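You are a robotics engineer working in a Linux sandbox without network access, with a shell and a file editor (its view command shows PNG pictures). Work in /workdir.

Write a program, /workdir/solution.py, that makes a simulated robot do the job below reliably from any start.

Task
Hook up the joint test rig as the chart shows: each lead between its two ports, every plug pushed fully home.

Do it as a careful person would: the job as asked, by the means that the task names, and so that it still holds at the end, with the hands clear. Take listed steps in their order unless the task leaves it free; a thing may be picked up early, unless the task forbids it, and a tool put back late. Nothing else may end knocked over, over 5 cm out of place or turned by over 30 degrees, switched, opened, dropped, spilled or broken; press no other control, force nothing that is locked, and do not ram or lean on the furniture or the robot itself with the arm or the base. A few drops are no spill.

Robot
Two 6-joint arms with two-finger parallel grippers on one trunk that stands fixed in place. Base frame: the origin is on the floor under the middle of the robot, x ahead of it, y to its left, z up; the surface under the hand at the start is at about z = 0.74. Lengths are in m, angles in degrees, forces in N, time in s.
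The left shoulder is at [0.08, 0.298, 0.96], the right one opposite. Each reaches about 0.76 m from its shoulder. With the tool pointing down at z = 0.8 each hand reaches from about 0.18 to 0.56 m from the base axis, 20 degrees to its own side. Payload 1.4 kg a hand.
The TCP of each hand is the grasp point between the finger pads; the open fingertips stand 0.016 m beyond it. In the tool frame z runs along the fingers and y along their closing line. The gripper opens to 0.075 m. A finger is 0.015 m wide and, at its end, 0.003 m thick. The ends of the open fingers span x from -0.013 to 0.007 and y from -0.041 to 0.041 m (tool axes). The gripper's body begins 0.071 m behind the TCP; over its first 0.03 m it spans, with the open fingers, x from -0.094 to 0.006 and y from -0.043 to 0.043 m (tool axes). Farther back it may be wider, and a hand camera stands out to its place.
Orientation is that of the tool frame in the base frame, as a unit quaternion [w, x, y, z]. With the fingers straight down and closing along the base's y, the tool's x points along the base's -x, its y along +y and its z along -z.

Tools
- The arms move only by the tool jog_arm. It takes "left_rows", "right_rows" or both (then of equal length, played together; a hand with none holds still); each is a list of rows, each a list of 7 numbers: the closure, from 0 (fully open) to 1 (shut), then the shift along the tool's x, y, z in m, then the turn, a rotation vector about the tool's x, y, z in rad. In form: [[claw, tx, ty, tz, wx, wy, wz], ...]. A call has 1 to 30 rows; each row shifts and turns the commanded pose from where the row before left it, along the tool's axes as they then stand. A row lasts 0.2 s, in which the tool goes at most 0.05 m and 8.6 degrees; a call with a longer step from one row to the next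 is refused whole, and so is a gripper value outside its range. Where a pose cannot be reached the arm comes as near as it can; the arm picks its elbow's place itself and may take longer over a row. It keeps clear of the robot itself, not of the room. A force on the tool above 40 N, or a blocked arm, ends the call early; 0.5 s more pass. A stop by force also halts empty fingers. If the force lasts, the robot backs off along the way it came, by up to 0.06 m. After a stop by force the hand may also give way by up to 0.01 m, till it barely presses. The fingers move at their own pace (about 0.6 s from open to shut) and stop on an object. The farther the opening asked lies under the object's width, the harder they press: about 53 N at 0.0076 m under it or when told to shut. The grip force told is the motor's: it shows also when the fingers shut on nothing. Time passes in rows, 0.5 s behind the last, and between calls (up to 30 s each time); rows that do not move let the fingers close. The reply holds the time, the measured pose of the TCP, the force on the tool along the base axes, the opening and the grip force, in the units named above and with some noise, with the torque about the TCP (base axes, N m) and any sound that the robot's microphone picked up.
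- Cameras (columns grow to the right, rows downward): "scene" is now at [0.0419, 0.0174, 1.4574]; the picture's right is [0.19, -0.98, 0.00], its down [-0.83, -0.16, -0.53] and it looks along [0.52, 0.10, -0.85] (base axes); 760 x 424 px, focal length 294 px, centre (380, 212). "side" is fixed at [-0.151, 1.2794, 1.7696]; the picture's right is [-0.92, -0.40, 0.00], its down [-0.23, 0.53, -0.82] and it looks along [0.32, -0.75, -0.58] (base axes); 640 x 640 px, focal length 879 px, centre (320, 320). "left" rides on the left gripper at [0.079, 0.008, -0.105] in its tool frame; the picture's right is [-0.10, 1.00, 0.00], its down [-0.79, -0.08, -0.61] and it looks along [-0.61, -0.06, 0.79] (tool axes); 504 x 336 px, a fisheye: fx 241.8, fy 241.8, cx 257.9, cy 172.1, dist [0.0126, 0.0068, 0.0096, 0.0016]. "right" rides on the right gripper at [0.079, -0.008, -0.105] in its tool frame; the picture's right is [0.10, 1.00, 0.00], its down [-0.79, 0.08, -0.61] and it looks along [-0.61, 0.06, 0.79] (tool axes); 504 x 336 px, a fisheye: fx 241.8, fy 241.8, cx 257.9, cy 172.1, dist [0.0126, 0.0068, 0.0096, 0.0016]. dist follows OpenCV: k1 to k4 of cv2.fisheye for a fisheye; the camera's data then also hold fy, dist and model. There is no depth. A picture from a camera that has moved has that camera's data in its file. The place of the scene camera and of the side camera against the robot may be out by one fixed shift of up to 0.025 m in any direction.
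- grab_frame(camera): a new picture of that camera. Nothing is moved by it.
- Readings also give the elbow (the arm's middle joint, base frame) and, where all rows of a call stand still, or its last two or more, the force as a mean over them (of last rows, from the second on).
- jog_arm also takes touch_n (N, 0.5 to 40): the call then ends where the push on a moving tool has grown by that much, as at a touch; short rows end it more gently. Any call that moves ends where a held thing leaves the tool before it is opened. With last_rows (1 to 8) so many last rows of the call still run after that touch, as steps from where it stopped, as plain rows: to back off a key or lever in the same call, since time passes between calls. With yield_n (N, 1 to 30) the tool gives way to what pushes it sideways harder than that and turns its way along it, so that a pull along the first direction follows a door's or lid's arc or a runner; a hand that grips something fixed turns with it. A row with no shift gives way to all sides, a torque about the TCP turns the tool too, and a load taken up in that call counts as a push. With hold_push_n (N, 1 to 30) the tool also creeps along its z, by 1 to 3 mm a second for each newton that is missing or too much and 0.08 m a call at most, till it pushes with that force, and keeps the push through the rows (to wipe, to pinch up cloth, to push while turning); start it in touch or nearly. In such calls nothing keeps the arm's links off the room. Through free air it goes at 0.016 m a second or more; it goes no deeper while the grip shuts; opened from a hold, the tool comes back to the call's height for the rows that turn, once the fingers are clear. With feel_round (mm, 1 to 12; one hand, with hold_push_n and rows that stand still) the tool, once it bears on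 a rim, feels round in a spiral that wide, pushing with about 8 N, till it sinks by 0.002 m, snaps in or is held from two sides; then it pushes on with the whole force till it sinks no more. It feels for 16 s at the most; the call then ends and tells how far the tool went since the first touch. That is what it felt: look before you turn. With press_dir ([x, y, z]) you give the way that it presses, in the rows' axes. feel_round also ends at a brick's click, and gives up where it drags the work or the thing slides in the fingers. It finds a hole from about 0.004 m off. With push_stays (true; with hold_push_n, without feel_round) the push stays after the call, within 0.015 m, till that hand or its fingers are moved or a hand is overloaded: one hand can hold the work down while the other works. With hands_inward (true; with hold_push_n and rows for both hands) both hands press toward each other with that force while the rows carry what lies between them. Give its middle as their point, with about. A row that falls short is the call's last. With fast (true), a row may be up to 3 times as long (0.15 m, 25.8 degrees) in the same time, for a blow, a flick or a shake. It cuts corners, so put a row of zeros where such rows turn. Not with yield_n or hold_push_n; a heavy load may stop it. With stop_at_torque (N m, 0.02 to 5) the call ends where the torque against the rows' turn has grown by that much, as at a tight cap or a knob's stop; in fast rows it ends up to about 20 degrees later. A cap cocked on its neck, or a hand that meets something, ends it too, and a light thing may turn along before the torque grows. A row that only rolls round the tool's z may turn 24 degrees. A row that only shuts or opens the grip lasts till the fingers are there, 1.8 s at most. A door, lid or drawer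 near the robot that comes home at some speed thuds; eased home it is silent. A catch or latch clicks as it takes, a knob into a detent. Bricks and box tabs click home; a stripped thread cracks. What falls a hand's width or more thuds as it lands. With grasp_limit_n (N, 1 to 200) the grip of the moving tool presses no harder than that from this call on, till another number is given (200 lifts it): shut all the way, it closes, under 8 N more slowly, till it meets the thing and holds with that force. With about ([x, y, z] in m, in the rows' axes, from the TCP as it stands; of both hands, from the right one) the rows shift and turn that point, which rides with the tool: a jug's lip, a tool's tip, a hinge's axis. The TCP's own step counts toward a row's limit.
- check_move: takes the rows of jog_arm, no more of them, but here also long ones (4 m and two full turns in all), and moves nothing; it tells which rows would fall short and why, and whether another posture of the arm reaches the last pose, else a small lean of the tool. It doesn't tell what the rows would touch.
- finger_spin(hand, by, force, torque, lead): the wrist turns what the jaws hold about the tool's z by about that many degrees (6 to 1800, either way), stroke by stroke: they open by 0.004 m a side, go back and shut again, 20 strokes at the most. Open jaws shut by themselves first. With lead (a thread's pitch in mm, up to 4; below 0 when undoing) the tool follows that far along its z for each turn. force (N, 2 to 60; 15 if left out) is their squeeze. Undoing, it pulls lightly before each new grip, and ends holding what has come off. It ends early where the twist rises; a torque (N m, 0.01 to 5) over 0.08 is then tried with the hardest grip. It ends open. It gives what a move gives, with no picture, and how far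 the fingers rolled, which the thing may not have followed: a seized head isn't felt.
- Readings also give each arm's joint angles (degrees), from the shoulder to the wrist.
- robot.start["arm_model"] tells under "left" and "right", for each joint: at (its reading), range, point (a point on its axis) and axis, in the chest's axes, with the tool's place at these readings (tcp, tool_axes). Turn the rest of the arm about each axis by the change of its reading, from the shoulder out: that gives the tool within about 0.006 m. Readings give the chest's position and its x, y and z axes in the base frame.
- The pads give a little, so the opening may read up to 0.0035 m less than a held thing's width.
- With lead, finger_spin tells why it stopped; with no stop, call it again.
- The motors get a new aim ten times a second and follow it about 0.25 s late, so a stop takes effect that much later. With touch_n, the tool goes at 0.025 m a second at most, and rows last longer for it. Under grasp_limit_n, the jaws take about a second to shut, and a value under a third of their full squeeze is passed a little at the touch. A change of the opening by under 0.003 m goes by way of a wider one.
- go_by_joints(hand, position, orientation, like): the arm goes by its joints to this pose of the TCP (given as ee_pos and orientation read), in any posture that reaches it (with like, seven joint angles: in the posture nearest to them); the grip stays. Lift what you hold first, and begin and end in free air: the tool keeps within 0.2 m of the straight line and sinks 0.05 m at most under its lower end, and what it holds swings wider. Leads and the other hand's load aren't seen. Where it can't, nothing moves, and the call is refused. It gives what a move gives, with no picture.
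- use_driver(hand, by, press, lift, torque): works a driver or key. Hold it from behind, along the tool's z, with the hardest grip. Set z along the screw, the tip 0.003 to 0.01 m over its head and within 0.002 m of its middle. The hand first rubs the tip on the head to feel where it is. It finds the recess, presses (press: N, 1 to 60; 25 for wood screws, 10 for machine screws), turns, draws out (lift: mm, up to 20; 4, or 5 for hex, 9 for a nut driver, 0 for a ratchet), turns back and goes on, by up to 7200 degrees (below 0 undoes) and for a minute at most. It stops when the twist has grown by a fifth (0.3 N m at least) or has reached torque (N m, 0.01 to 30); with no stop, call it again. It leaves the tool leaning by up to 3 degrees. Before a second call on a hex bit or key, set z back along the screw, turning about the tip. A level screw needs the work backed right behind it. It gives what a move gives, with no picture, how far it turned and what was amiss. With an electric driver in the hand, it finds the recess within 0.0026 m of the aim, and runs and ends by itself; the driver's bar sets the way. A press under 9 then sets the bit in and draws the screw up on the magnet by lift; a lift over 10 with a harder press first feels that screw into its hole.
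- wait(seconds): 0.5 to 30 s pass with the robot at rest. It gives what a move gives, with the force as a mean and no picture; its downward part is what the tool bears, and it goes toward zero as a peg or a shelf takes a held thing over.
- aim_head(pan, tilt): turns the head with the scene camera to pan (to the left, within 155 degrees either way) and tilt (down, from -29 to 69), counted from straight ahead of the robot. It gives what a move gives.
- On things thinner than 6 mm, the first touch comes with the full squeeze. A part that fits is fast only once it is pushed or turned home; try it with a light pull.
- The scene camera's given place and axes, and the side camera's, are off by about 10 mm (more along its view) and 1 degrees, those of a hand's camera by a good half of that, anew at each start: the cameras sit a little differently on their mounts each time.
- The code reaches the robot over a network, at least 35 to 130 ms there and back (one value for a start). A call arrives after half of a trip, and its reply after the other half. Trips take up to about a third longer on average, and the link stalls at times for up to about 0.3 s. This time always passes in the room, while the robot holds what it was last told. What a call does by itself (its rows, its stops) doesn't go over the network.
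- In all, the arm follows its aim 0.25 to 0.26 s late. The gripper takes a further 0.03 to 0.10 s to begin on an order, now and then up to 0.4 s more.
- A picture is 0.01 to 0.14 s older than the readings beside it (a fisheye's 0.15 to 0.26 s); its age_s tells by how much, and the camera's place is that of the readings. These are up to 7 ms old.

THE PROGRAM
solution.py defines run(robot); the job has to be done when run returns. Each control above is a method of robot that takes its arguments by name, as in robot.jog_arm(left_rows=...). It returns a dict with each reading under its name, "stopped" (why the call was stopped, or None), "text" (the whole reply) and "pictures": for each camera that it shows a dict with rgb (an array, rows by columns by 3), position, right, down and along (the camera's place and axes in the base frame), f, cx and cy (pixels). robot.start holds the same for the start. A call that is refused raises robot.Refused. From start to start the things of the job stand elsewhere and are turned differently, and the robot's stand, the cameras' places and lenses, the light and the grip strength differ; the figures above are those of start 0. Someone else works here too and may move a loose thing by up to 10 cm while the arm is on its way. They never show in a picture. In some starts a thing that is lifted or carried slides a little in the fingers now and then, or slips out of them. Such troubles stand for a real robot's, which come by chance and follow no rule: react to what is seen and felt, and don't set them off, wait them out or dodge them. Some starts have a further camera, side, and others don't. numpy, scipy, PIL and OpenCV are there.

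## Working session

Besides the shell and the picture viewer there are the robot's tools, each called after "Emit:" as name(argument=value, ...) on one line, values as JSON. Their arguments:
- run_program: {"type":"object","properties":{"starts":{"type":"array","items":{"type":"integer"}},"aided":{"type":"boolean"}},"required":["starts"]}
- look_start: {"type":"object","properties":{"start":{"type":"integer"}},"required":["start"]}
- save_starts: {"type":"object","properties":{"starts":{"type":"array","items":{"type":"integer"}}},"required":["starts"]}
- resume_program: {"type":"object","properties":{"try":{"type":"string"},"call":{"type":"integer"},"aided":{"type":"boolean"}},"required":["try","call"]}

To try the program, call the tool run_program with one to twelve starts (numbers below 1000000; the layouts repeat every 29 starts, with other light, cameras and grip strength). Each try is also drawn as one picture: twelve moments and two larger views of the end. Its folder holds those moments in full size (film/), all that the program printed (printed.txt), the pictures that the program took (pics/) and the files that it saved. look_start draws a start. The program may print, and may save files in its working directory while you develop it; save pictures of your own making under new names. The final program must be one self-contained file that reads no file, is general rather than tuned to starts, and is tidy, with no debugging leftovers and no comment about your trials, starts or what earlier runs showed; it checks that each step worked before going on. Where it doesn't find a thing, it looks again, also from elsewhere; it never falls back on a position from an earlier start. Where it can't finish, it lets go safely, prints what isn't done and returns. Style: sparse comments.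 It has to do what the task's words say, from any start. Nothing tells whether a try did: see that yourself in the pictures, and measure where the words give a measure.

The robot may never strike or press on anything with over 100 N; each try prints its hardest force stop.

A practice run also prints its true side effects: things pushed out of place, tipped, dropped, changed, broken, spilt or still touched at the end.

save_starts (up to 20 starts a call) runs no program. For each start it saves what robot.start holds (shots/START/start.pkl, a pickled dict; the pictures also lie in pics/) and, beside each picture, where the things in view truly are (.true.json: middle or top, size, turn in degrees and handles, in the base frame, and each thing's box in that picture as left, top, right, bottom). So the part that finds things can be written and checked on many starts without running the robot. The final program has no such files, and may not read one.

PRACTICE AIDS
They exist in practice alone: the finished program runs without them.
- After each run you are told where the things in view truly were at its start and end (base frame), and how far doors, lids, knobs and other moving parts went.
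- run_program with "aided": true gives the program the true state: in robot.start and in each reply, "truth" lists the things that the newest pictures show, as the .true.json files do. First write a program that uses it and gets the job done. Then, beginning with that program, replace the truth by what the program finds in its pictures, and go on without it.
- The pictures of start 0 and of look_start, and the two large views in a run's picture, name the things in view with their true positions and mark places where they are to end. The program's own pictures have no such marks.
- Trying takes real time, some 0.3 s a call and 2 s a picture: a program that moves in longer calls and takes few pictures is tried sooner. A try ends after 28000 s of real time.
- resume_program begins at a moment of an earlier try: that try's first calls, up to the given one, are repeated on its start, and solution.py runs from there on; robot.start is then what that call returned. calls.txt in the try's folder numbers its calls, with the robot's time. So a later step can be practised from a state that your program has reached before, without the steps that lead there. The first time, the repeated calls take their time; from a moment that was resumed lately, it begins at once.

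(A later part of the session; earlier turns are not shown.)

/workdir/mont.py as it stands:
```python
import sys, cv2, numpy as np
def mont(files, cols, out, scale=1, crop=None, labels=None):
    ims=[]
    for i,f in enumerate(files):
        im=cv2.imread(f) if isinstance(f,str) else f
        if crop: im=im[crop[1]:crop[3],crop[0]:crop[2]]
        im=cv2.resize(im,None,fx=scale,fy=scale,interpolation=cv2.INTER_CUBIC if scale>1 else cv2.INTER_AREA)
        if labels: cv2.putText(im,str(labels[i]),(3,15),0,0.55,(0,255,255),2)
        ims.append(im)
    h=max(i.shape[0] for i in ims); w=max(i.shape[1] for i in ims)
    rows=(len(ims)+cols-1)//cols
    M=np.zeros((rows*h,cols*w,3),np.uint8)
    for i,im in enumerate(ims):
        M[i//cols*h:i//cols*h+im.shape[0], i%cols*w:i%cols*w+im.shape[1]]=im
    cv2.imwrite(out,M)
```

Emit:
run_program(starts=[3], aided=true)

```text
start 3: the program ran to its end; ended at 35 s after 36 calls; force stops 0; side effects: none; picture: runs/004_start3/film.png
truly, at the start (base frame, m): orange lead middle [0.344, 0.022, 0.748]; orange plug middle [0.457, 0.092, 0.748], turned -81.0 degrees; orange plug middle [0.471, 0.013, 0.748], turned -78.0 degrees; green lead middle [0.273, -0.007, 0.745]; green plug middle [0.402, 0.015, 0.749], turned -100.0 degrees; green plug middle [0.394, -0.068, 0.748], turned -99.0 degrees; grey lead middle [0.287, 0.152, 0.744]; grey plug middle [0.394, 0.23, 0.748], turned -71.0 degrees; grey plug middle [0.419, 0.154, 0.748], turned -71.0 degrees; yellow lead middle [0.306, -0.133, 0.744]; yellow plug middle [0.439, -0.122, 0.748], turned -103.0 degrees; yellow plug middle [0.42, -0.2, 0.748], turned -103.0 degrees; blue lead middle [0.344, 0.013, 0.744]; blue plug middle [0.471, 0.052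, 0.748], turned -91.0 degrees; blue plug middle [0.47, -0.028, 0.748], turned -91.0 degrees; manifold middle [0.308, -0.448, 0.746], turned -80.0 degrees
truly, at the end (base frame, m): orange lead middle [0.344, 0.022, 0.748]; orange plug middle [0.457, 0.092, 0.748], turned -81.0 degrees; orange plug middle [0.471, 0.013, 0.748], turned -78.0 degrees; green lead middle [0.273, -0.007, 0.745]; green plug middle [0.402, 0.015, 0.749], turned -100.0 degrees; green plug middle [0.394, -0.068, 0.748], turned -99.0 degrees; grey lead middle [0.287, 0.152, 0.744]; grey plug middle [0.394, 0.23, 0.748], turned -71.0 degrees; grey plug middle [0.419, 0.154, 0.748], turned -71.0 degrees; yellow lead middle [0.306, -0.133, 0.744]; yellow plug middle [0.439, -0.122, 0.748], turned -103.0 degrees; yellow plug middle [0.42, -0.2, 0.748], turned -103.0 degrees; blue lead middle [0.344, 0.013, 0.744]; blue plug middle [0.471, 0.052, 0.748], turned -91.0 degrees; blue plug middle [0.47, -0.028, 0.748], turned -91.0 degrees; keeper plate middle [0.523, -0.453, 0.744], turned -102.0 degrees
 [0.48 0.22 0.84] err [-8.6 -3.6  7.8] [-0.6  1.6  0.1] None [] [12.0, 26.6, 0.0, 103.0, 27.3, 94.2, 11.4] [0.0, -0.2, 1.3] 11.2 0.6
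shot left 0.7
left go [0.5  0.22 0.8 ] err [-15.7  -1.2  -1.9] [-0.1  2.2  0.1] None [] [11.4, 34.8, 0.0, 102.6, 20.2, 94.4, 10.7] [-2.6, 0.8, -0.8] 12.5 0.5
shot left 0.8
left go [0.5  0.08 0.8 ] err [ 3.  -2.7  8.3] [-1.3 -1.2 -1.4] None [] [28.1, 44.0, 0.0, 84.5, 27.1, 100.4, 24.8] [-2.0, 0.4, 0.4] 14.3 0.6
shot left 0.8
left go [0.5 0.  0.8] err [ 4.3 -3.9  9.8] [-1.8 -1.4 -1.1] None [] [36.0, 54.4, 0.0, 64.8, 37.7, 103.4, 32.5] [-1.9, 1.1, -0.1] 15.8 0.6
shot left 0.8
shot side 0.7
left go [0.48 0.08 0.88] err [ 7.9 -4.7 -4.7] [-0.3 -1.   1. ] None [] [29.6, 37.2, 0.0, 79.9, 40.0, 102.7, 28.1] [1.4, -0.7, 0.6] 17.6 0.6
left go [0.28 0.42 1.  ] err [ 1.5 -0.2 -7.8] [0.3 0.4 2.1] None [] [-26.7, -3.8, 0.0, 104.6, 70.4, 86.3, -24.4] [-0.2, 0.7, -1.0] 21.0 1.0
right go [ 0.42 -0.1   0.92] err [-1.8 -0.5  1.2] [ 0.9 -0.6  1.2] None [] [28.0, 31.0, 0.0, 77.5, 61.7, 93.9, 26.5] [-2.7, -1.5, -1.5] 24.1 1.1
shot right 0.9
right go [ 0.48 -0.14  0.84] err [-7.5  3.3  9.5] [ 0.5  1.8 -0.5] None [] [22.7, 31.8, 0.0, 94.3, 32.2, 98.5, 21.6] [0.2, 0.3, 0.6] 25.7 0.5
shot right 0.7
right go [ 0.5  -0.14  0.8 ] err [-14.5  -0.9  -1.3] [-0.6  2.2 -0.3] None [] [21.8, 39.4, 0.0, 94.3, 25.2, 98.9, 20.3] [-2.2, -0.9, -1.3] 27.0 0.5
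shot right 0.7
right go [ 0.5  -0.22  0.8 ] err [-5.3 -0.4 -9.4] [-1.   1.9 -1.6] None [] [11.5, 37.5, 0.0, 100.1, 20.0, 96.0, 11.7] [2.5, 0.2, -0.4] 28.4 0.6
shot right 0.8
right go [ 0.5  -0.22  0.8 ] err [-2.9 -0.7 -8.7] [-0.7  1.3 -0.5] None [] [11.3, 37.3, 0.0, 100.3, 19.2, 95.4, 10.5] [2.0, 0.4, -0.1] 30.0 0.6
right go [ 0.5  -0.22  0.8 ] err [-2.9 -0.7 -8.7] [-0.7  1.3 -0.5] None [] [11.3, 37.3, 0.0, 100.3, 19.2, 95.4, 10.5] [1.9, 0.7, -0.9] 30.9 0.4
shot right 0.8
0.0371
right go [ 0.5  -0.22  0.8 ] err [ -4.9  -0.2 -10.2] [-0.5  1.5 -0.5] None [] [11.3, 37.2, 0.0, 100.9, 18.9, 95.1, 10.5] [1.0, 0.9, -0.4] 32.1 0.5
right go [ 0.5  -0.22  0.8 ] err [ -4.9  -0.2 -10.2] [-0.5  1.5 -0.5] None [] [11.3, 37.2, 0.0, 100.9, 18.9, 95.1, 10.5] [1.8, -0.2, -1.2] 33.0 0.4
shot right 0.7
0.017
right go [ 0.5  -0.22  0.8 ] err [ -4.8  -0.5 -10.1] [-0.5  1.5 -0.5] None [] [11.2, 37.2, 0.0, 100.9, 18.9, 95.0, 10.5] [2.1, 0.5, -0.8] 34.2 0.4
right go [ 0.5  -0.22  0.8 ] err [ -4.9  -0.5 -10.1] [-0.5  1.5 -0.5] None [] [11.2, 37.2, 0.0, 100.9, 18.9, 95.0, 10.5] [1.0, 0.4, -1.4] 35.1 0.3
shot right 0.7
0.0001
shot side 0.7
```

```bash
cd /workdir; ls runs runs/004*/ runs/004*/pics; head -c 2500 runs/004*/printed.txt
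```

```text
runs:
003_start3
004_start3

runs/004_start3/:
calls.txt
film
film.png
log.pkl
pics
printed.txt
solution.py

runs/004_start3/pics:
000_left.json
000_left.png
000_right.json
000_right.png
000_scene.json
000_scene.png
000_side.json
000_side.png
005_scene.json
005_scene.png
008_left.json
008_left.png
010_left.json
010_left.png
013_left.json
013_left.png
015_left.json
015_left.png
017_left.json
017_left.png
018_side.json
018_side.png
023_right.json
023_right.png
025_right.json
025_right.png
028_right.json
028_right.png
030_right.json
030_right.png
033_right.json
033_right.png
037_right.json
037_right.png
040_right.json
040_right.png
041_side.json
041_side.png
['Refused', 'start']
left go [0.28 0.42 1.  ] err [-8.4 -4.  -1.9] [0.3 1.4 2. ] None [] [-26.7, -5.2, 0.0, 104.5, 72.8, 86.7, -24.5] [-0.7, -0.4, -1.4] 2.9 1.1
right go [ 0.28 -0.42  1.  ] err [-7.7  4.  -2. ] [-0.2  1.5 -2.2] None [] [-26.7, -4.9, 0.0, 104.3, 72.8, 86.7, -24.2] [-0.6, 0.3, -0.5] 5.4 1.2
shot scene 0.9
taken dict_keys(['stopped', 'text', 'taken', 'truth', 'pictures'])
left hand would fall short: row 1 (row 1: joint 4 at its end (1 is at the shoulder); short by 0.264 m and 0.0 degrees; no clear posture reaches the last pose from here)
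left go [0.42 0.2  0.92] err [-8.2  2.3  1.7] [-0.5  0.7 -0.8] None [] [14.7, 22.2, 0.0, 90.3, 58.3, 91.8, 13.7] [-2.1, 0.5, -0.9] 9.6 0.9
shot left 0.8
left go [0.48 0.22 0.84] err [-8.6 -3.6  7.8] [-0.6  1.6  0.1] None [] [12.0, 26.6, 0.0, 103.0, 27.3, 94.2, 11.4] [0.0, -0.2, 1.3] 11.2 0.6
shot left 0.7
left go [0.5  0.22 0.8 ] err [-15.7  -1.2  -1.9] [-0.1  2.2  0.1] None [] [11.4, 34.8, 0.0, 102.6, 20.2, 94.4, 10.7] [-2.6, 0.8, -0.8] 12.5 0.5
shot left 0.8
left go [0.5  0.08 0.8 ] err [ 3.  -2.7  8.3] [-1.3 -1.2 -1.4] None [] [28.1, 44.0, 0.0, 84.5, 27.1, 100.4, 24.8] [-2.0, 0.4, 0.4] 14.3 0.6
shot left 0.8
left go [0.5 0.  0.8] err [ 4.3 -3.9  9.8] [-1.8 -1.4 -1.1] None [] [36.0, 54.4, 0.0, 64.8, 37.7, 103.4, 32.5] [-1.9, 1.1, -0.1] 15.8 0.6
shot left 0.8
shot side 0.7
left go [0.48 0.08 0.88] err [ 7.9 -4.7 -4.7] [-0.3 -1.   1. ] None [] [29.6, 37.2, 0.0, 79.9, 40.0, 102.7, 28.1] [1.4, -0.7, 0.6] 17.6 0.6
left go [0.28 0.42 1.  ] err [ 1.5 -0.2 -7.8] [0.3 0.4 2.1] None [] [-26.7, -3.8, 0.0, 104.6, 70.4, 86.3, -24.4] [-0.2, 0.7, -1.0] 21.0 1.0
right go [ 0.42 -0.1   0.92] err [-1.8 -0.5  1.2] [ 0.9 -0.6  1.2] None [] [28.0, 31.0, 0.0, 77.5, 61.7, 93.9, 26.5] [-2.7, -1.5, -1.5] 24.1 1.1
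shot right 0.9
right go [ 0.48 -0.14  0.84] err [-7.5  3.3  9.5] [ 0.5  1.8 -0.5] None [] [22.7, 31.8, 0.0, 94.3, 32.2, 98.5, 21.6] [0.2, 0.3, 0.6] 25.7 0.5
shot right 0.7
right go [ 0.5  -0.14  0.8 ] err [-14.5  -0.9  -1.3] [-0.6  2.2 -0.3] None [] [21.8, 39.4, 0.0, 94.3, 25.2, 98.9, 20.3] [-2.2, -0.9, -1.3] 27.0 0.5
shot right 0.7
right go [ 0.5  -0.22  0.8 ] err [-5.3 -0.4 -9.4] [-1.   1.9 -1.6] None [] [11.5, 37.5, 0.0, 100.1, 20.0, 96.0, 11.7] [2.5, 0.2, -0.4] 28.4 0.6
shot right 0.8
right go [ 0.5  -0.22  0.8 ] err [-2.9 -0.7 -8.7] [-0.7  1.3 -0.5] None [] [11.3, 37.3, 0.0, 100.3, 19.2, 95.4, 10.5] [2.0, 0.4, -0.1] 30.0 0.6
right go [ 0.5  -0.22  0.8 ] err [-2.9 -0.7 -8.7] [-0.7  1.3 -0.5] None [] [11.3, 37.3, 0.0, 1
```

```bash
cd /workdir; python3 -c "
from mont import *
d='runs/004_start3/pics/'
mont([d+x+'.png' for x in ['008_left','010_left','013_left','015_left','017_left','023_right','025_right','028_right','030_right','033_right','037_right','040_right']],3,'v/a.png',1.25)
mont([d+x+'.png' for x in ['018_side','041_side']]+[cv2.resize(cv2.imread(d+'005_scene.png')[20:320,220:540],None,fx=2,fy=2)],3,'v/b.png',1)
"
```

```text
(no output)
```

View /workdir/v/a.png

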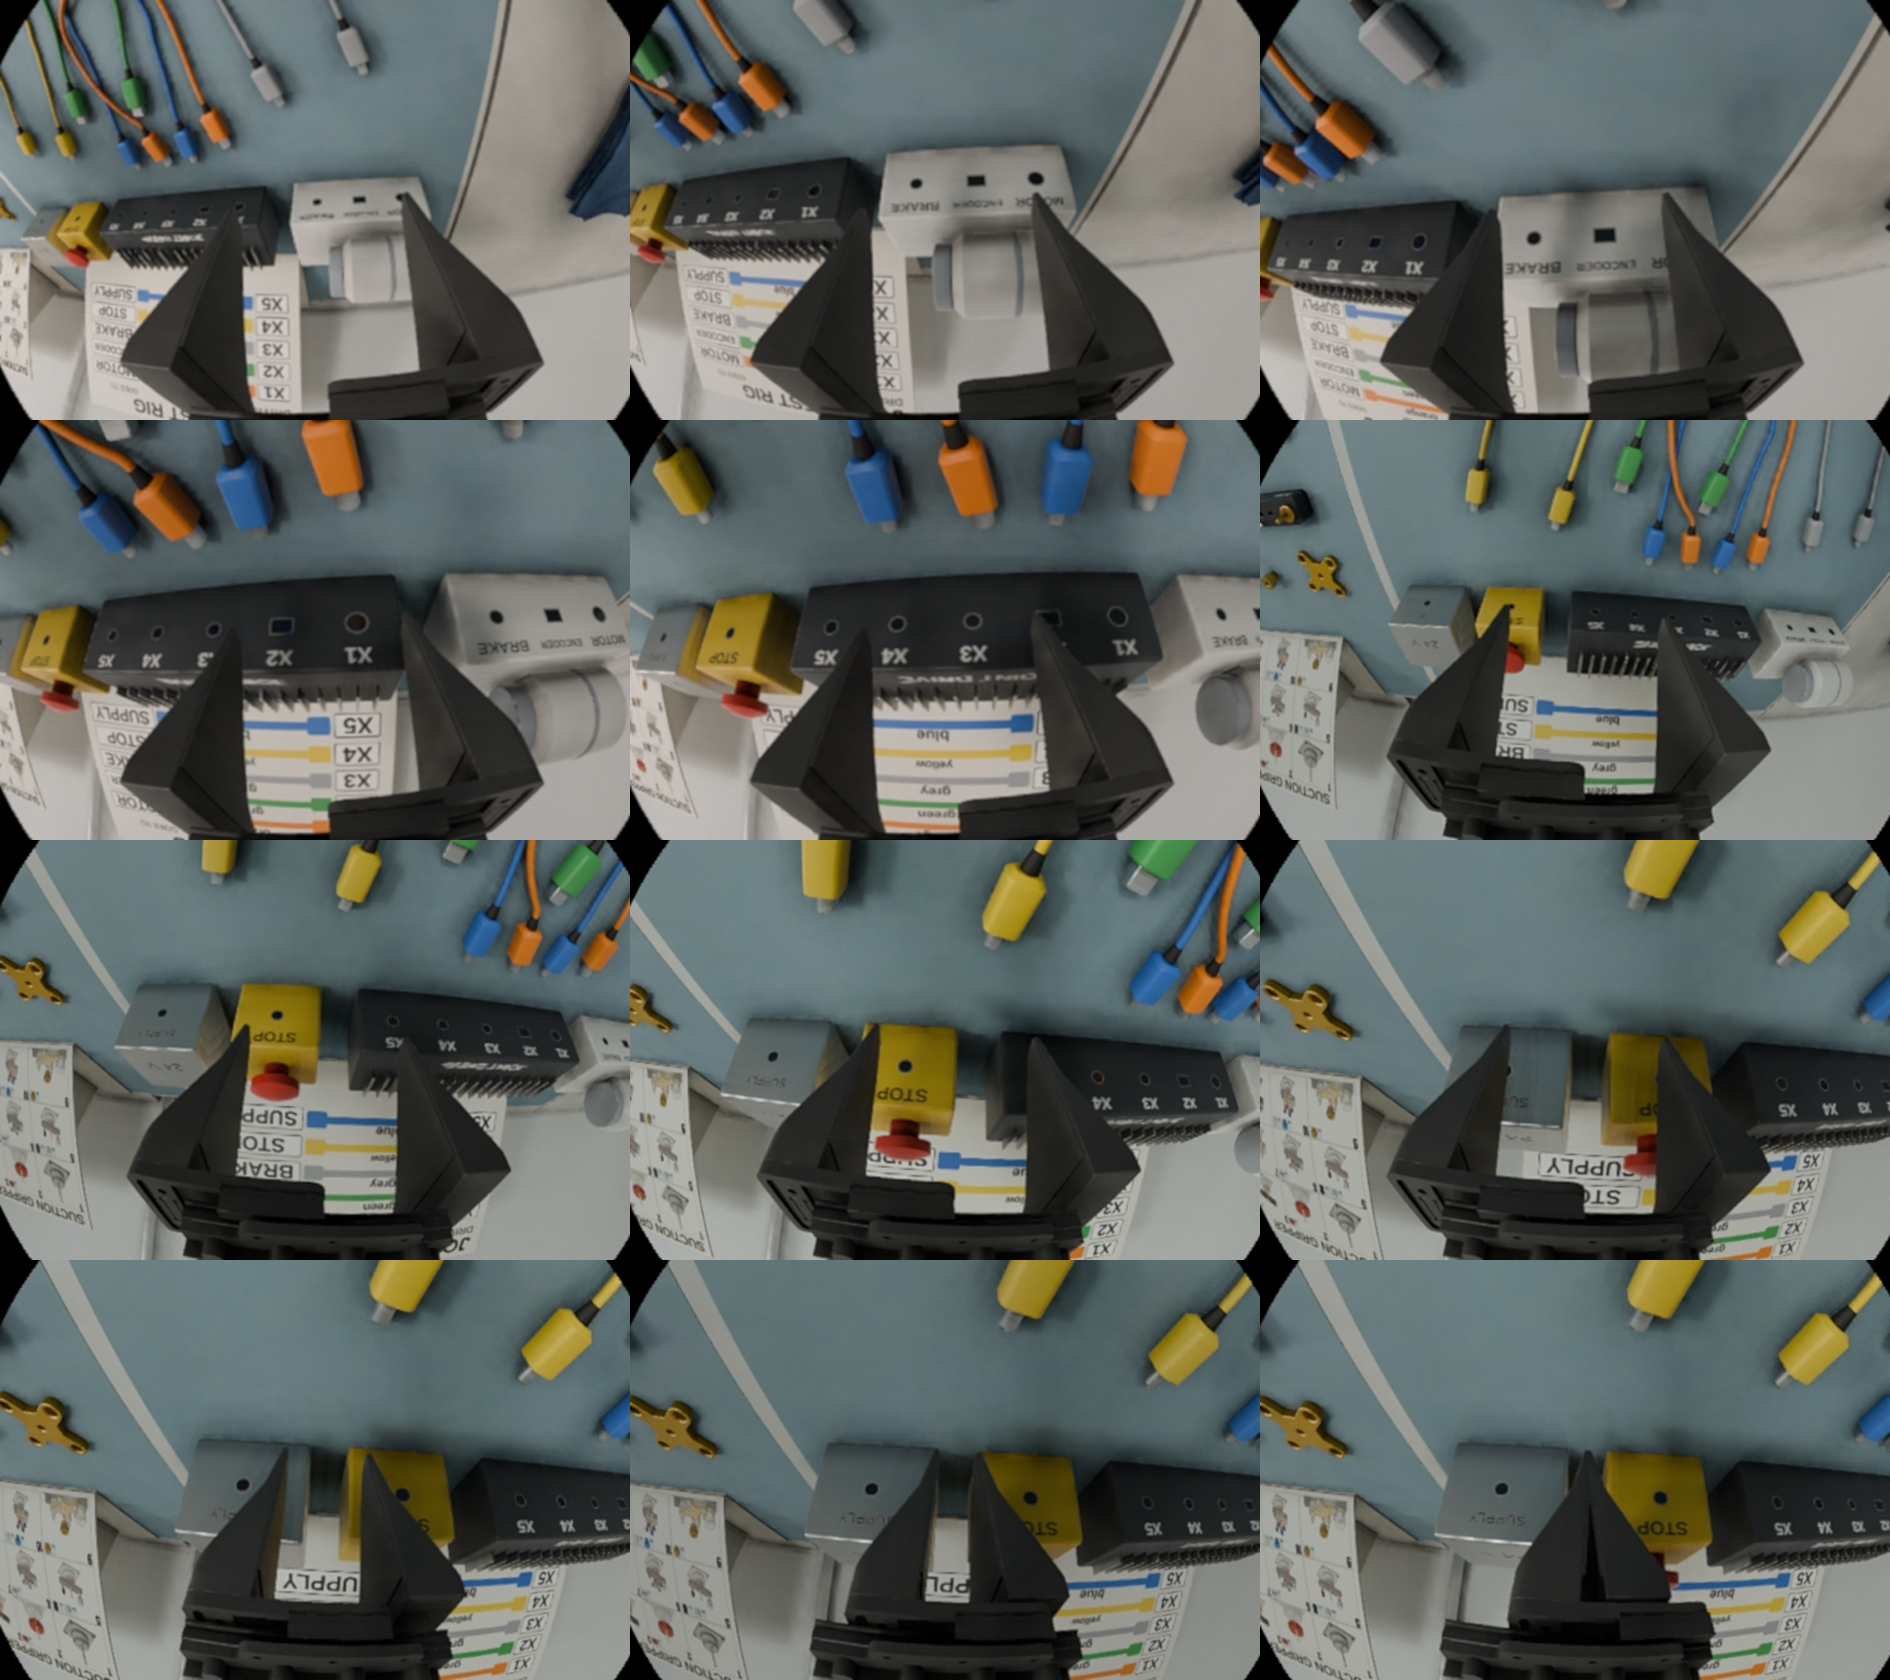

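View /workdir/v/b.png

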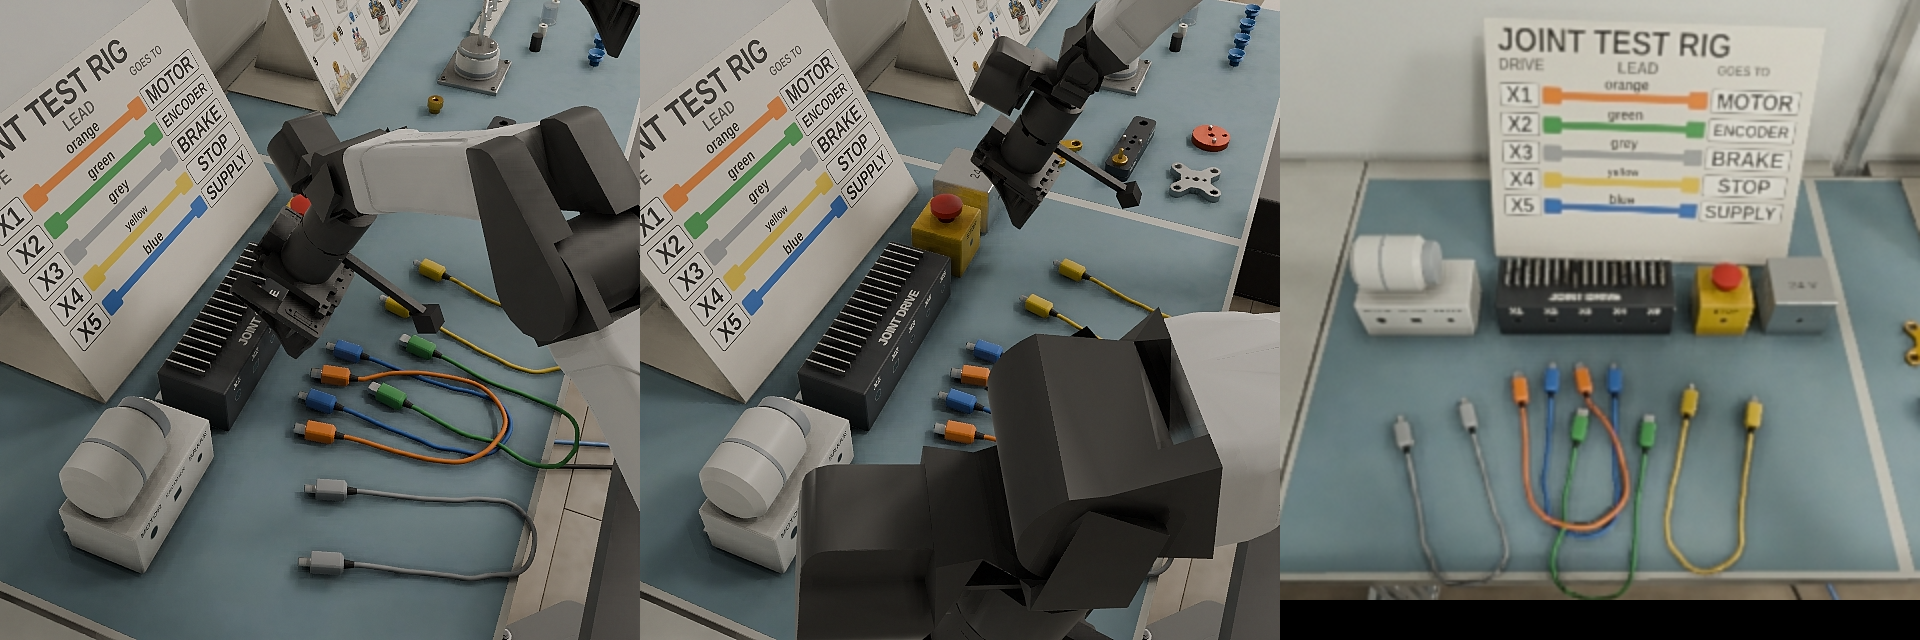

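```bash
cd /workdir; cat > geo0.py <<'E'
import numpy as np, pickle, json, glob
from scipy.optimize import least_squares
from scipy.spatial.transform import Rotation as Rot
def cam(i):
    p=pickle.load(open(f'shots/{i}/start.pkl','rb'))['pictures']['side']; return p
def ray(p,uv):
    d=p['right']*(uv[0]-p['cx'])/p['f']+p['down']*(uv[1]-p['cy'])/p['f']+p['along']; return d
def onplane(p,uv,n,c):
    d=ray(p,uv); t=(c-p['position'])@n/(d@n); return p['position']+t*d
p=cam(18); print({k:v for k,v in p.items() if k!='rgb'})
th=json.load(open('shots/18/pics/000_side.true.json'))['things']
pl=[t for t in th if 'plug' in t['name'] and 'box' in t]
def adj(x):
    R=Rot.from_rotvec(x[3:]).as_matrix(); q=dict(p); q['position']=p['position']+x[:3]
    for k in ('right','down','along'): q[k]=R@p[k]
    return q
def proj(p,P):
    d=P-p['position']; return np.array([p['cx']+p['f']*(d@p['right'])/(d@p['along']),p['cy']+p['f']*(d@p['down'])/(d@p['along'])])
def res(x):
    q=adj(x); r=[]
    for t in pl:
        b=t['box']; r+=list(proj(q,np.array(t['centre']))-[(b[0]+b[2])/2,(b[1]+b[3])/2])
    return np.r_[r,x[:3]/0.02,x[3:]/0.02]
s=least_squares(res,np.zeros(6)); print(s.x,s.fun.round(1)); q=adj(s.x)
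U={'motor':[(172,793),(537,603),(163,566),(530,405),(243,634),(366,578),(477,527)],
'drive':[(610,567),(983,378),(608,375),(985,222),(661,442),(743,404),(819,370),(888,338),(951,310),(660,381),(412,345)],
'stop':[(1027,354),(1104,314),(1023,203),(1106,168),(1069,255)],
'supply':[(1134,298),(1213,262),(1138,138),(1216,110),(1180,204)]}
for n,pts in U.items():
    pts=[(x/3,y/3+280) for x,y in pts]
    a=onplane(q,pts[0],np.array([0,0,1.]),np.array([0,0,.74])); b=onplane(q,pts[1],np.array([0,0,1.]),np.array([0,0,.74]))
    e=(a-b)/np.linalg.norm(a-b); nn=np.cross(e,[0,0,1]); m=(a+b)/2
    print(n,m.round(4),np.degrees(np.arctan2(nn[1],nn[0])).round(1),'w',np.linalg.norm(a-b).round(4))
    for uv in pts[2:]:
        P=onplane(q,uv,nn,m); print('   ',round((P-m)@e*1000,1),round((P[2]-.74)*1000,1))
E
python3 geo0.py; python3 -c "
from mont import *
d='runs/004_start3/pics/'
mont([cv2.imread(d+x+'.png')[::-1,::-1].copy() for x in ['013_left','017_left']],1,'v/a.png',3,crop=(60,20,504,260))
"
```

```text
{'position': array([0.0701, 0.7132, 1.0577]), 'right': array([-0.8635, -0.5043,  0.    ]), 'down': array([-0.107 ,  0.1832, -0.9772]), 'along': array([ 0.4929, -0.8438, -0.2122]), 'f': 879.2, 'cx': 320.0, 'cy': 320.0, 'age_s': 0.1}
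[-0.00302561  0.01022295 -0.01632681 -0.00706264 -0.00350243  0.00710995] [ 0.1 -0.1 -0.3  0.2  0.3 -0.1  0.  -0.2 -0.3  0.5 -0.   0.1 -0.2 -0.1
 -0.2  0.4  0.6 -0.5  0.  -0.1 -0.2  0.5 -0.8 -0.4 -0.2  0.4]
motor [0.5518 0.224  0.74  ] 0.6 w 0.144
    70.1 59.8
    -71.9 61.6
    45.1 32.8
    -0.6 32.4
    -46.6 32.1
drive [0.5513 0.0046 0.74  ] -0.3 w 0.2267
    111.7 61.3
    -114.5 60.9
    86.3 32.6
    42.2 32.8
    -2.4 32.6
    -46.4 32.8
    -89.8 32.6
    86.1 52.5
    196.3 92.5
stop [ 0.5519 -0.1775  0.74  ] 0.4 w 0.0658
    36.8 61.7
    -33.1 61.8
    -1.5 32.3
supply [ 0.551 -0.274  0.74 ] -2.6 w 0.0708
    34.0 68.9
    -35.3 69.0
    -3.7 32.9
```

View /workdir/v/a.png

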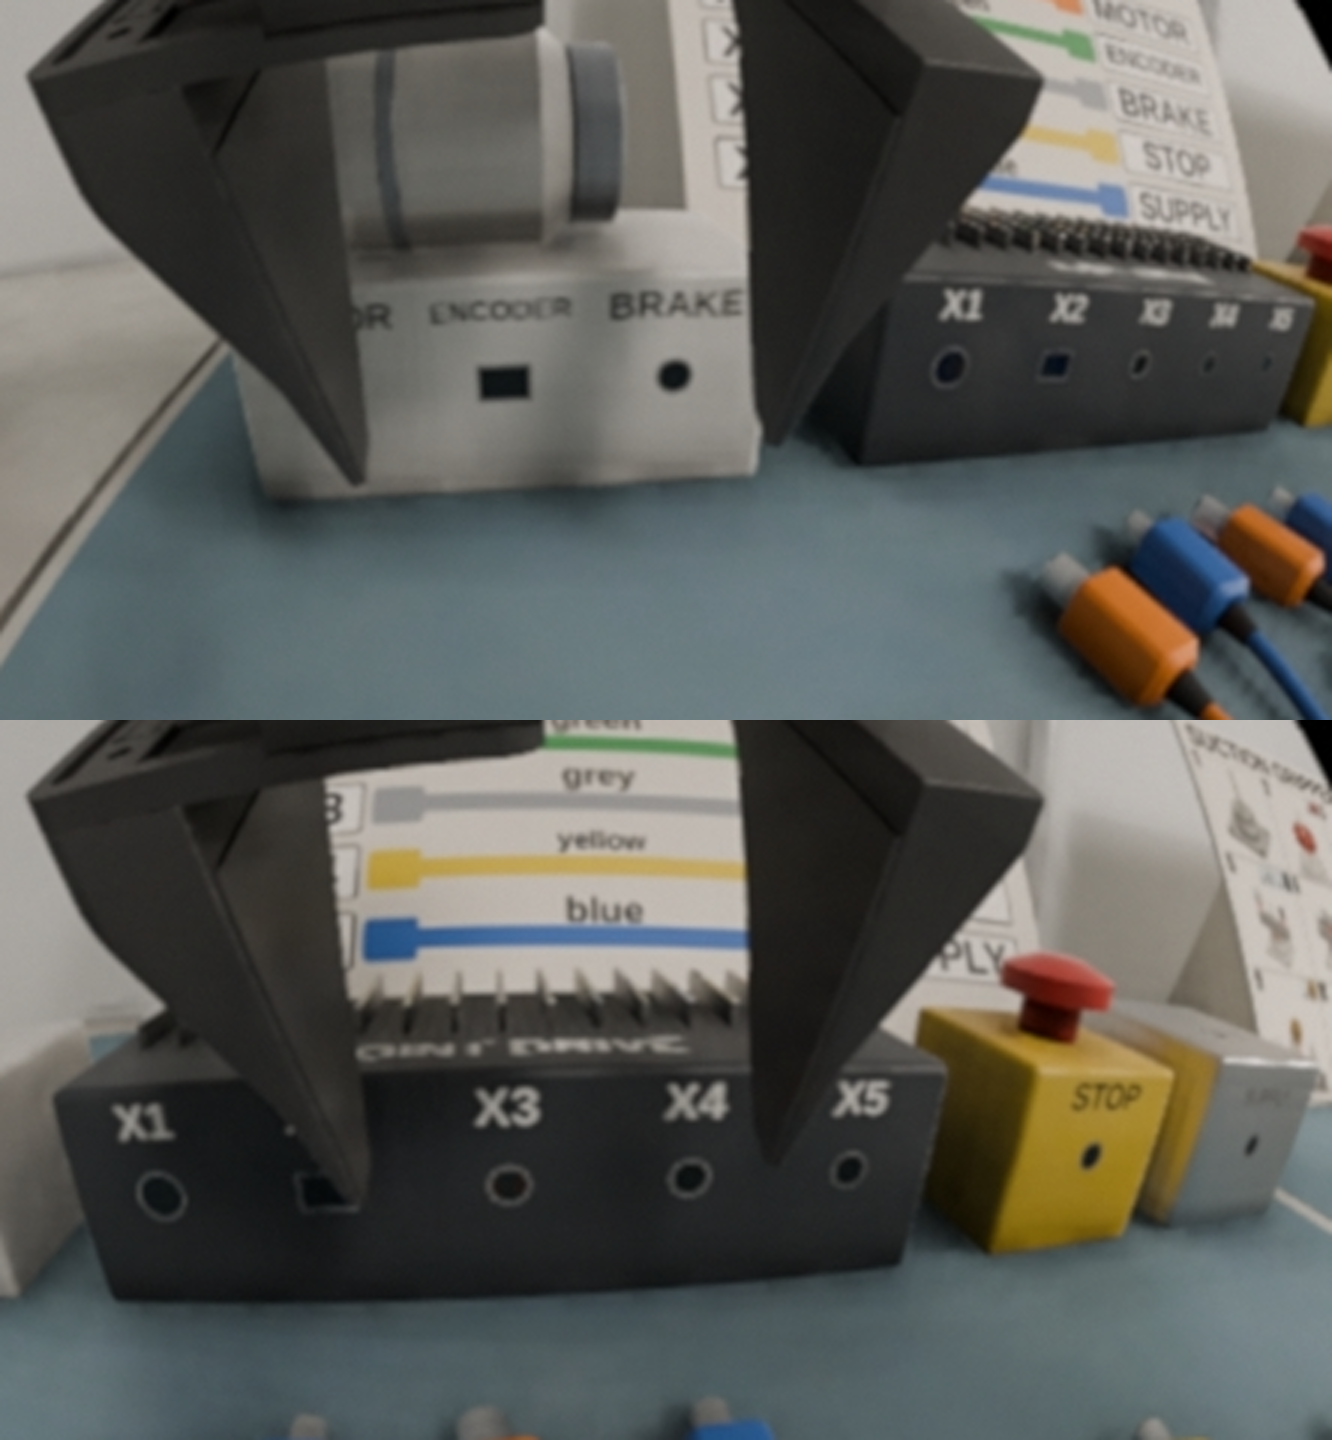

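```bash
cd /workdir; cat > kin.py <<'E'
import numpy as np
from scipy.spatial.transform import Rotation as Rot
def quat(q): return Rot.from_quat([q[1], q[2], q[3], q[0]]).as_matrix()
def rv2m(v): return Rot.from_rotvec(v).as_matrix()
def m2rv(m): return Rot.from_matrix(m).as_rotvec()
DOWN = np.diag([-1., 1., -1.])
def hand_rot(yaw, tilt):
    return Rot.from_euler('z', yaw, degrees=True).as_matrix() @ Rot.from_euler('y', -tilt, degrees=True).as_matrix() @ DOWN
IDX=[0,1,3,4,5,6]
class Kin:
    def __init__(s, start, side):
        m = start['arm_model'][side]
        C = np.array(start['chest axes']).T; c = np.array(start['chest position'])
        C = np.eye(3); c = np.array([0,0,0.96])
        s.at = np.radians(m['at'])[IDX]; s.range = np.radians(m['range'])[IDX]
        s.point = np.array(m['point'])[IDX] @ C.T + c; s.axis = np.array(m['axis'])[IDX] @ C.T
        s.axis /= np.linalg.norm(s.axis, axis=1)[:, None]
        s.tcp = C @ m['tcp'] + c; s.tool = Rot.from_matrix(C @ np.array(m['tool_axes']).T).as_matrix()
    def fk(s, q):
        R, t = np.eye(3), np.zeros(3); ax, pt = [], []
        for i in range(6):
            ax.append(R @ s.axis[i]); pt.append(R @ s.point[i] + t)
            Q = rv2m(s.axis[i] * (q[i] - s.at[i]))
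            t = t + R @ (s.point[i] - Q @ s.point[i]); R = R @ Q
        p = R @ s.tcp + t; ax = np.array(ax)
        return p, R @ s.tool, np.vstack([np.cross(ax, p - np.array(pt)).T, ax.T])
    def ik(s, p, R, q):
        q = np.array(q, float)
        for _ in range(30):
            a, A, J = s.fk(q); e = np.r_[p - a, m2rv(R @ A.T)]
            if np.abs(e).max() < 1e-6: break
            d = np.linalg.solve(J.T @ J + 1e-6*np.eye(6), J.T @ e); q += d * min(1, 0.3/np.abs(d).max())
        return q
E
python3 -c "
from kin import *
import pickle
st=pickle.load(open('shots/3/start.pkl','rb'))
log=pickle.load(open('runs/004_start3/log.pkl','rb'))
for c,r,L,R in log:
    if c in('left','right'):
        k=Kin(st,c); x=L if c=='left' else R
        q=np.radians(x[c+'_joint angles'])[IDX]; p,A,J=k.fk(q)
        print(c,((p-x[c+'_ee_pos'])*1000).round(1),np.degrees(m2rv(A@quat(x[c+'_orientation']).T)).round(2))
for i in range(4):
    st=pickle.load(open(f'shots/{i}/start.pkl','rb'))
    for side in ('left','right'):
        k=Kin(st,side); p,A,J=k.fk(np.radians([0,0,90,0,90,0])); print(side,p.round(4),A.round(3).tolist())
print(J.round(4))
"
cat > solution.py <<'E'
import numpy as np, time, pickle
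E
cat kin.py >> solution.py; cat >> solution.py <<'E'
class Arm:
    def __init__(s, robot, side, log):
        s.robot, s.side, s.log = robot, side, log
        s.r = robot.start; s.k = Kin(robot.start, side); s.claw = 0.
    def sync(s, p, R):
        q = Rot.from_matrix(R).as_quat()
        s.r = s.robot.go_by_joints(hand=s.side, position=list(p), orientation=[q[3], *q[:3]])
        s.p, s.R = np.array(p, float), R; s.note('sync')
    def note(s, tag):
        s.log.append((s.side, tag, s.p.copy(), s.R.copy(), {k: v for k, v in s.r.items() if k not in ('pictures',)}))
    def rows(s, p, R, step=0.03, turn=6.):
        rv = m2rv(s.R.T @ R)
        n = int(max(1, np.ceil(np.linalg.norm(p - s.p) / step), np.ceil(np.degrees(np.linalg.norm(rv)) / turn)))
        out = []; d = (p - s.p) / n; Rk = s.R
        for i in range(n):
            out.append([s.claw, *map(float, Rk.T @ d), *map(float, rv / n)])
            Rk = Rk @ rv2m(rv / n)
        return out
    def go(s, p, R, tag='go', still=0, step=0.03, **k):
        p = np.array(p, float)
        rows = s.rows(p, R, step) + [[s.claw] + [0.] * 6] * still
        s.r = s.robot.jog_arm(**{s.side + '_rows': rows}, **k)
        s.p, s.R = p, R; s.note(tag)
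        if s.r['stopped']: print(tag, s.r['stopped'])
        return s.r
    def wait(s, t):
        s.r = s.robot.wait(seconds=t); s.note('wait')

def run(robot):
    log = []
    L, R = Arm(robot, 'left', log), Arm(robot, 'right', log)
    L.sync([0.28, 0.42, 1.0], hand_rot(0, 10)); print(L.r['text'][:300])
    R.sync([0.28, -0.42, 1.0], hand_rot(0, 10))
    L.claw = 1.
    p0, R0 = np.array([0.45, 0.28, 0.84]), hand_rot(0, 25)
    L.go(p0, R0); L.wait(1); L.wait(2); L.wait(4)
    q0 = L.k.ik(p0, R0, np.radians(L.r['left_joint angles'])[IDX])
    for j in range(6):
        for d in [0.5,1,1.5,2,2.5,3,3.5,4,3.5,3,2.5,2,1.5,1,0.5,0,-0.5,-1,-2,-3,0]:
            q = q0.copy(); q[j] += np.radians(d); p, A, _ = L.k.fk(q); L.go(p, A, tag='j%d' % j, still=2)
    L.go([0.48, 0.28, 0.80], R0)
    for z in [0.78, 0.76, 0.75, 0.74, 0.73, 0.72, 0.71, 0.70, 0.69, 0.71, 0.73, 0.75, 0.78]:
        L.go([0.48, 0.28, z], R0, tag='table', still=4, step=0.01)
    for x in [0.5, 0.52, 0.53, 0.54, 0.55, 0.56, 0.57, 0.58, 0.59, 0.60, 0.61, 0.58, 0.55, 0.50]:
        L.go([x, 0.23, 0.785], R0, tag='face', still=4, step=0.01)
        if x == 0.61: robot.grab_frame(camera='side')
    pickle.dump(log, open('log.pkl', 'wb'))
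E
```

```text
left [0.3 0.  0.2] [ 0.06 -0.08 -0.04]
left [ 0.1 -0.2  0.3] [-0.05 -0.03  0.02]
left [0.4 0.3 0.3] [0.08 0.03 0.07]
left [-0.2 -0.3  0.2] [-0.05 -0.12  0.01]
left [0.4 0.1 0.3] [-0.04 -0.08 -0.05]
right [-0.4  0.2 -0.1] [-0.01  0.06  0.01]
right [-0.   0.   0.2] [ 0.03 -0.05  0.06]
right [ 0.3 -0.2  0.1] [ 0.05  0.03 -0.03]
right [ 0.1  0.2 -0.1] [ 0.07 -0.05  0.03]
right [0.2 0.3 0.4] [-0.05 -0.12  0.03]
right [-0.3  0.2  0.1] [-0.04  0.02  0.1 ]
right [-0.2  0.   0. ] [0.05 0.04 0.04]
left [0.5652 0.3    1.2401] [[-0.0, -0.0, 1.0], [0.0, 1.0, 0.0], [-1.0, 0.0, -0.0]]
right [ 0.5653 -0.3001  1.2399] [[-0.0, 0.0, 1.0], [0.0, 1.0, -0.0], [-1.0, 0.0, -0.0]]
left [0.5653 0.3    1.2399] [[-0.0, -0.0, 1.0], [-0.0, 1.0, 0.0], [-1.0, -0.0, -0.0]]
right [ 0.5653 -0.3     1.24  ] [[-0.0, -0.0, 1.0], [0.0, 1.0, 0.0], [-1.0, 0.0, -0.0]]
left [0.5653 0.3    1.24  ] [[-0.0, 0.0, 1.0], [0.0, 1.0, -0.0], [-1.0, 0.0, -0.0]]
right [ 0.5653 -0.3     1.2399] [[-0.0, 0.0, 1.0], [0.0, 1.0, -0.0], [-1.0, 0.0, -0.0]]
left [0.5653 0.3001 1.2401] [[0.0, -0.0, 1.0], [0.0, 1.0, 0.0], [-1.0, 0.0, 0.0]]
right [ 0.5652 -0.2999  1.2401] [[-0.0, 0.0, 1.0], [0.0, 1.0, -0.0], [-1.0, 0.0, -0.0]]
[[-1.000e-04  2.801e-01  1.610e-02 -4.390e-02  0.000e+00 -0.000e+00]
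 [ 5.052e-01  0.000e+00  0.000e+00 -0.000e+00 -1.662e-01  4.400e-02]
 [ 0.000e+00 -4.852e-01 -4.852e-01 -2.402e-01  0.000e+00  0.000e+00]
 [ 0.000e+00 -1.000e-04 -1.000e-04 -1.000e-04  0.000e+00  1.000e+00]
 [ 0.000e+00  1.000e+00  1.000e+00  1.000e+00  0.000e+00  0.000e+00]
 [ 1.000e+00  0.000e+00  0.000e+00 -0.000e+00 -1.000e+00 -0.000e+00]]
```

Emit:
run_program(starts=[3])

```text
start 3: the program ran to its end; ended at 228 s after 161 calls; force stops 1, the hardest at 42 N; side effects: none; picture: runs/005_start3/film.png
truly, at the start (base frame, m): orange lead middle [0.344, 0.022, 0.748]; orange plug middle [0.457, 0.092, 0.748], turned -81.0 degrees; orange plug middle [0.471, 0.013, 0.748], turned -78.0 degrees; green lead middle [0.273, -0.007, 0.745]; green plug middle [0.402, 0.015, 0.749], turned -100.0 degrees; green plug middle [0.394, -0.068, 0.748], turned -99.0 degrees; grey lead middle [0.287, 0.152, 0.744]; grey plug middle [0.394, 0.23, 0.748], turned -71.0 degrees; grey plug middle [0.419, 0.154, 0.748], turned -71.0 degrees; yellow lead middle [0.306, -0.133, 0.744]; yellow plug middle [0.439, -0.122, 0.748], turned -103.0 degrees; yellow plug middle [0.42, -0.2, 0.748], turned -103.0 degrees; blue lead middle [0.344, 0.013, 0.744]; blue plug middle [0.471, 0.052, 0.748], turned -91.0 degrees; blue plug middle [0.47, -0.028, 0.748], turned -91.0 degrees; manifold middle [0.308, -0.448, 0.746], turned -80.0 degrees
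truly, at the end (base frame, m): orange lead middle [0.344, 0.022, 0.748]; orange plug middle [0.457, 0.092, 0.748], turned -81.0 degrees; orange plug middle [0.471, 0.013, 0.748], turned -78.0 degrees; green lead middle [0.273, -0.007, 0.745]; green plug middle [0.402, 0.015, 0.749], turned -100.0 degrees; green plug middle [0.394, -0.068, 0.748], turned -99.0 degrees; grey lead middle [0.287, 0.152, 0.744]; grey plug middle [0.394, 0.23, 0.748], turned -71.0 degrees; grey plug middle [0.419, 0.154, 0.748], turned -71.0 degrees; yellow lead middle [0.306, -0.133, 0.744]; yellow plug middle [0.439, -0.122, 0.748], turned -103.0 degrees; yellow plug middle [0.42, -0.2, 0.748], turned -103.0 degrees; blue lead middle [0.344, 0.013, 0.744]; blue plug middle [0.471, 0.052, 0.748], turned -91.0 degrees; blue plug middle [0.47, -0.028, 0.748], turned -91.0 degrees; manifold middle [0.308, -0.448, 0.746], turned -80.0 degrees
clock: 1.5
left_ee_pos: [0.2796, 0.4193, 1.0004]
left_orientation: [0.074, -0.024, 0.997, 0.003]
left_ft_force: [1.8, 0.8, 0.4]
left_torque: [-0.02, 0.03, -0.01]
left_gripper_width: 0.0751
left_grip_force: 0.0
left_joint angles: [-26.7, -3.2, 0.0, 102.1, 73.2, 86.7, -23.6]
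left_elbow: [0.0627, 0.300
table stopped in row 3 (left hand): the force on the tool passed its limit at 42 N (the readings are from after the stop); the commanded pose is now the measured one
```

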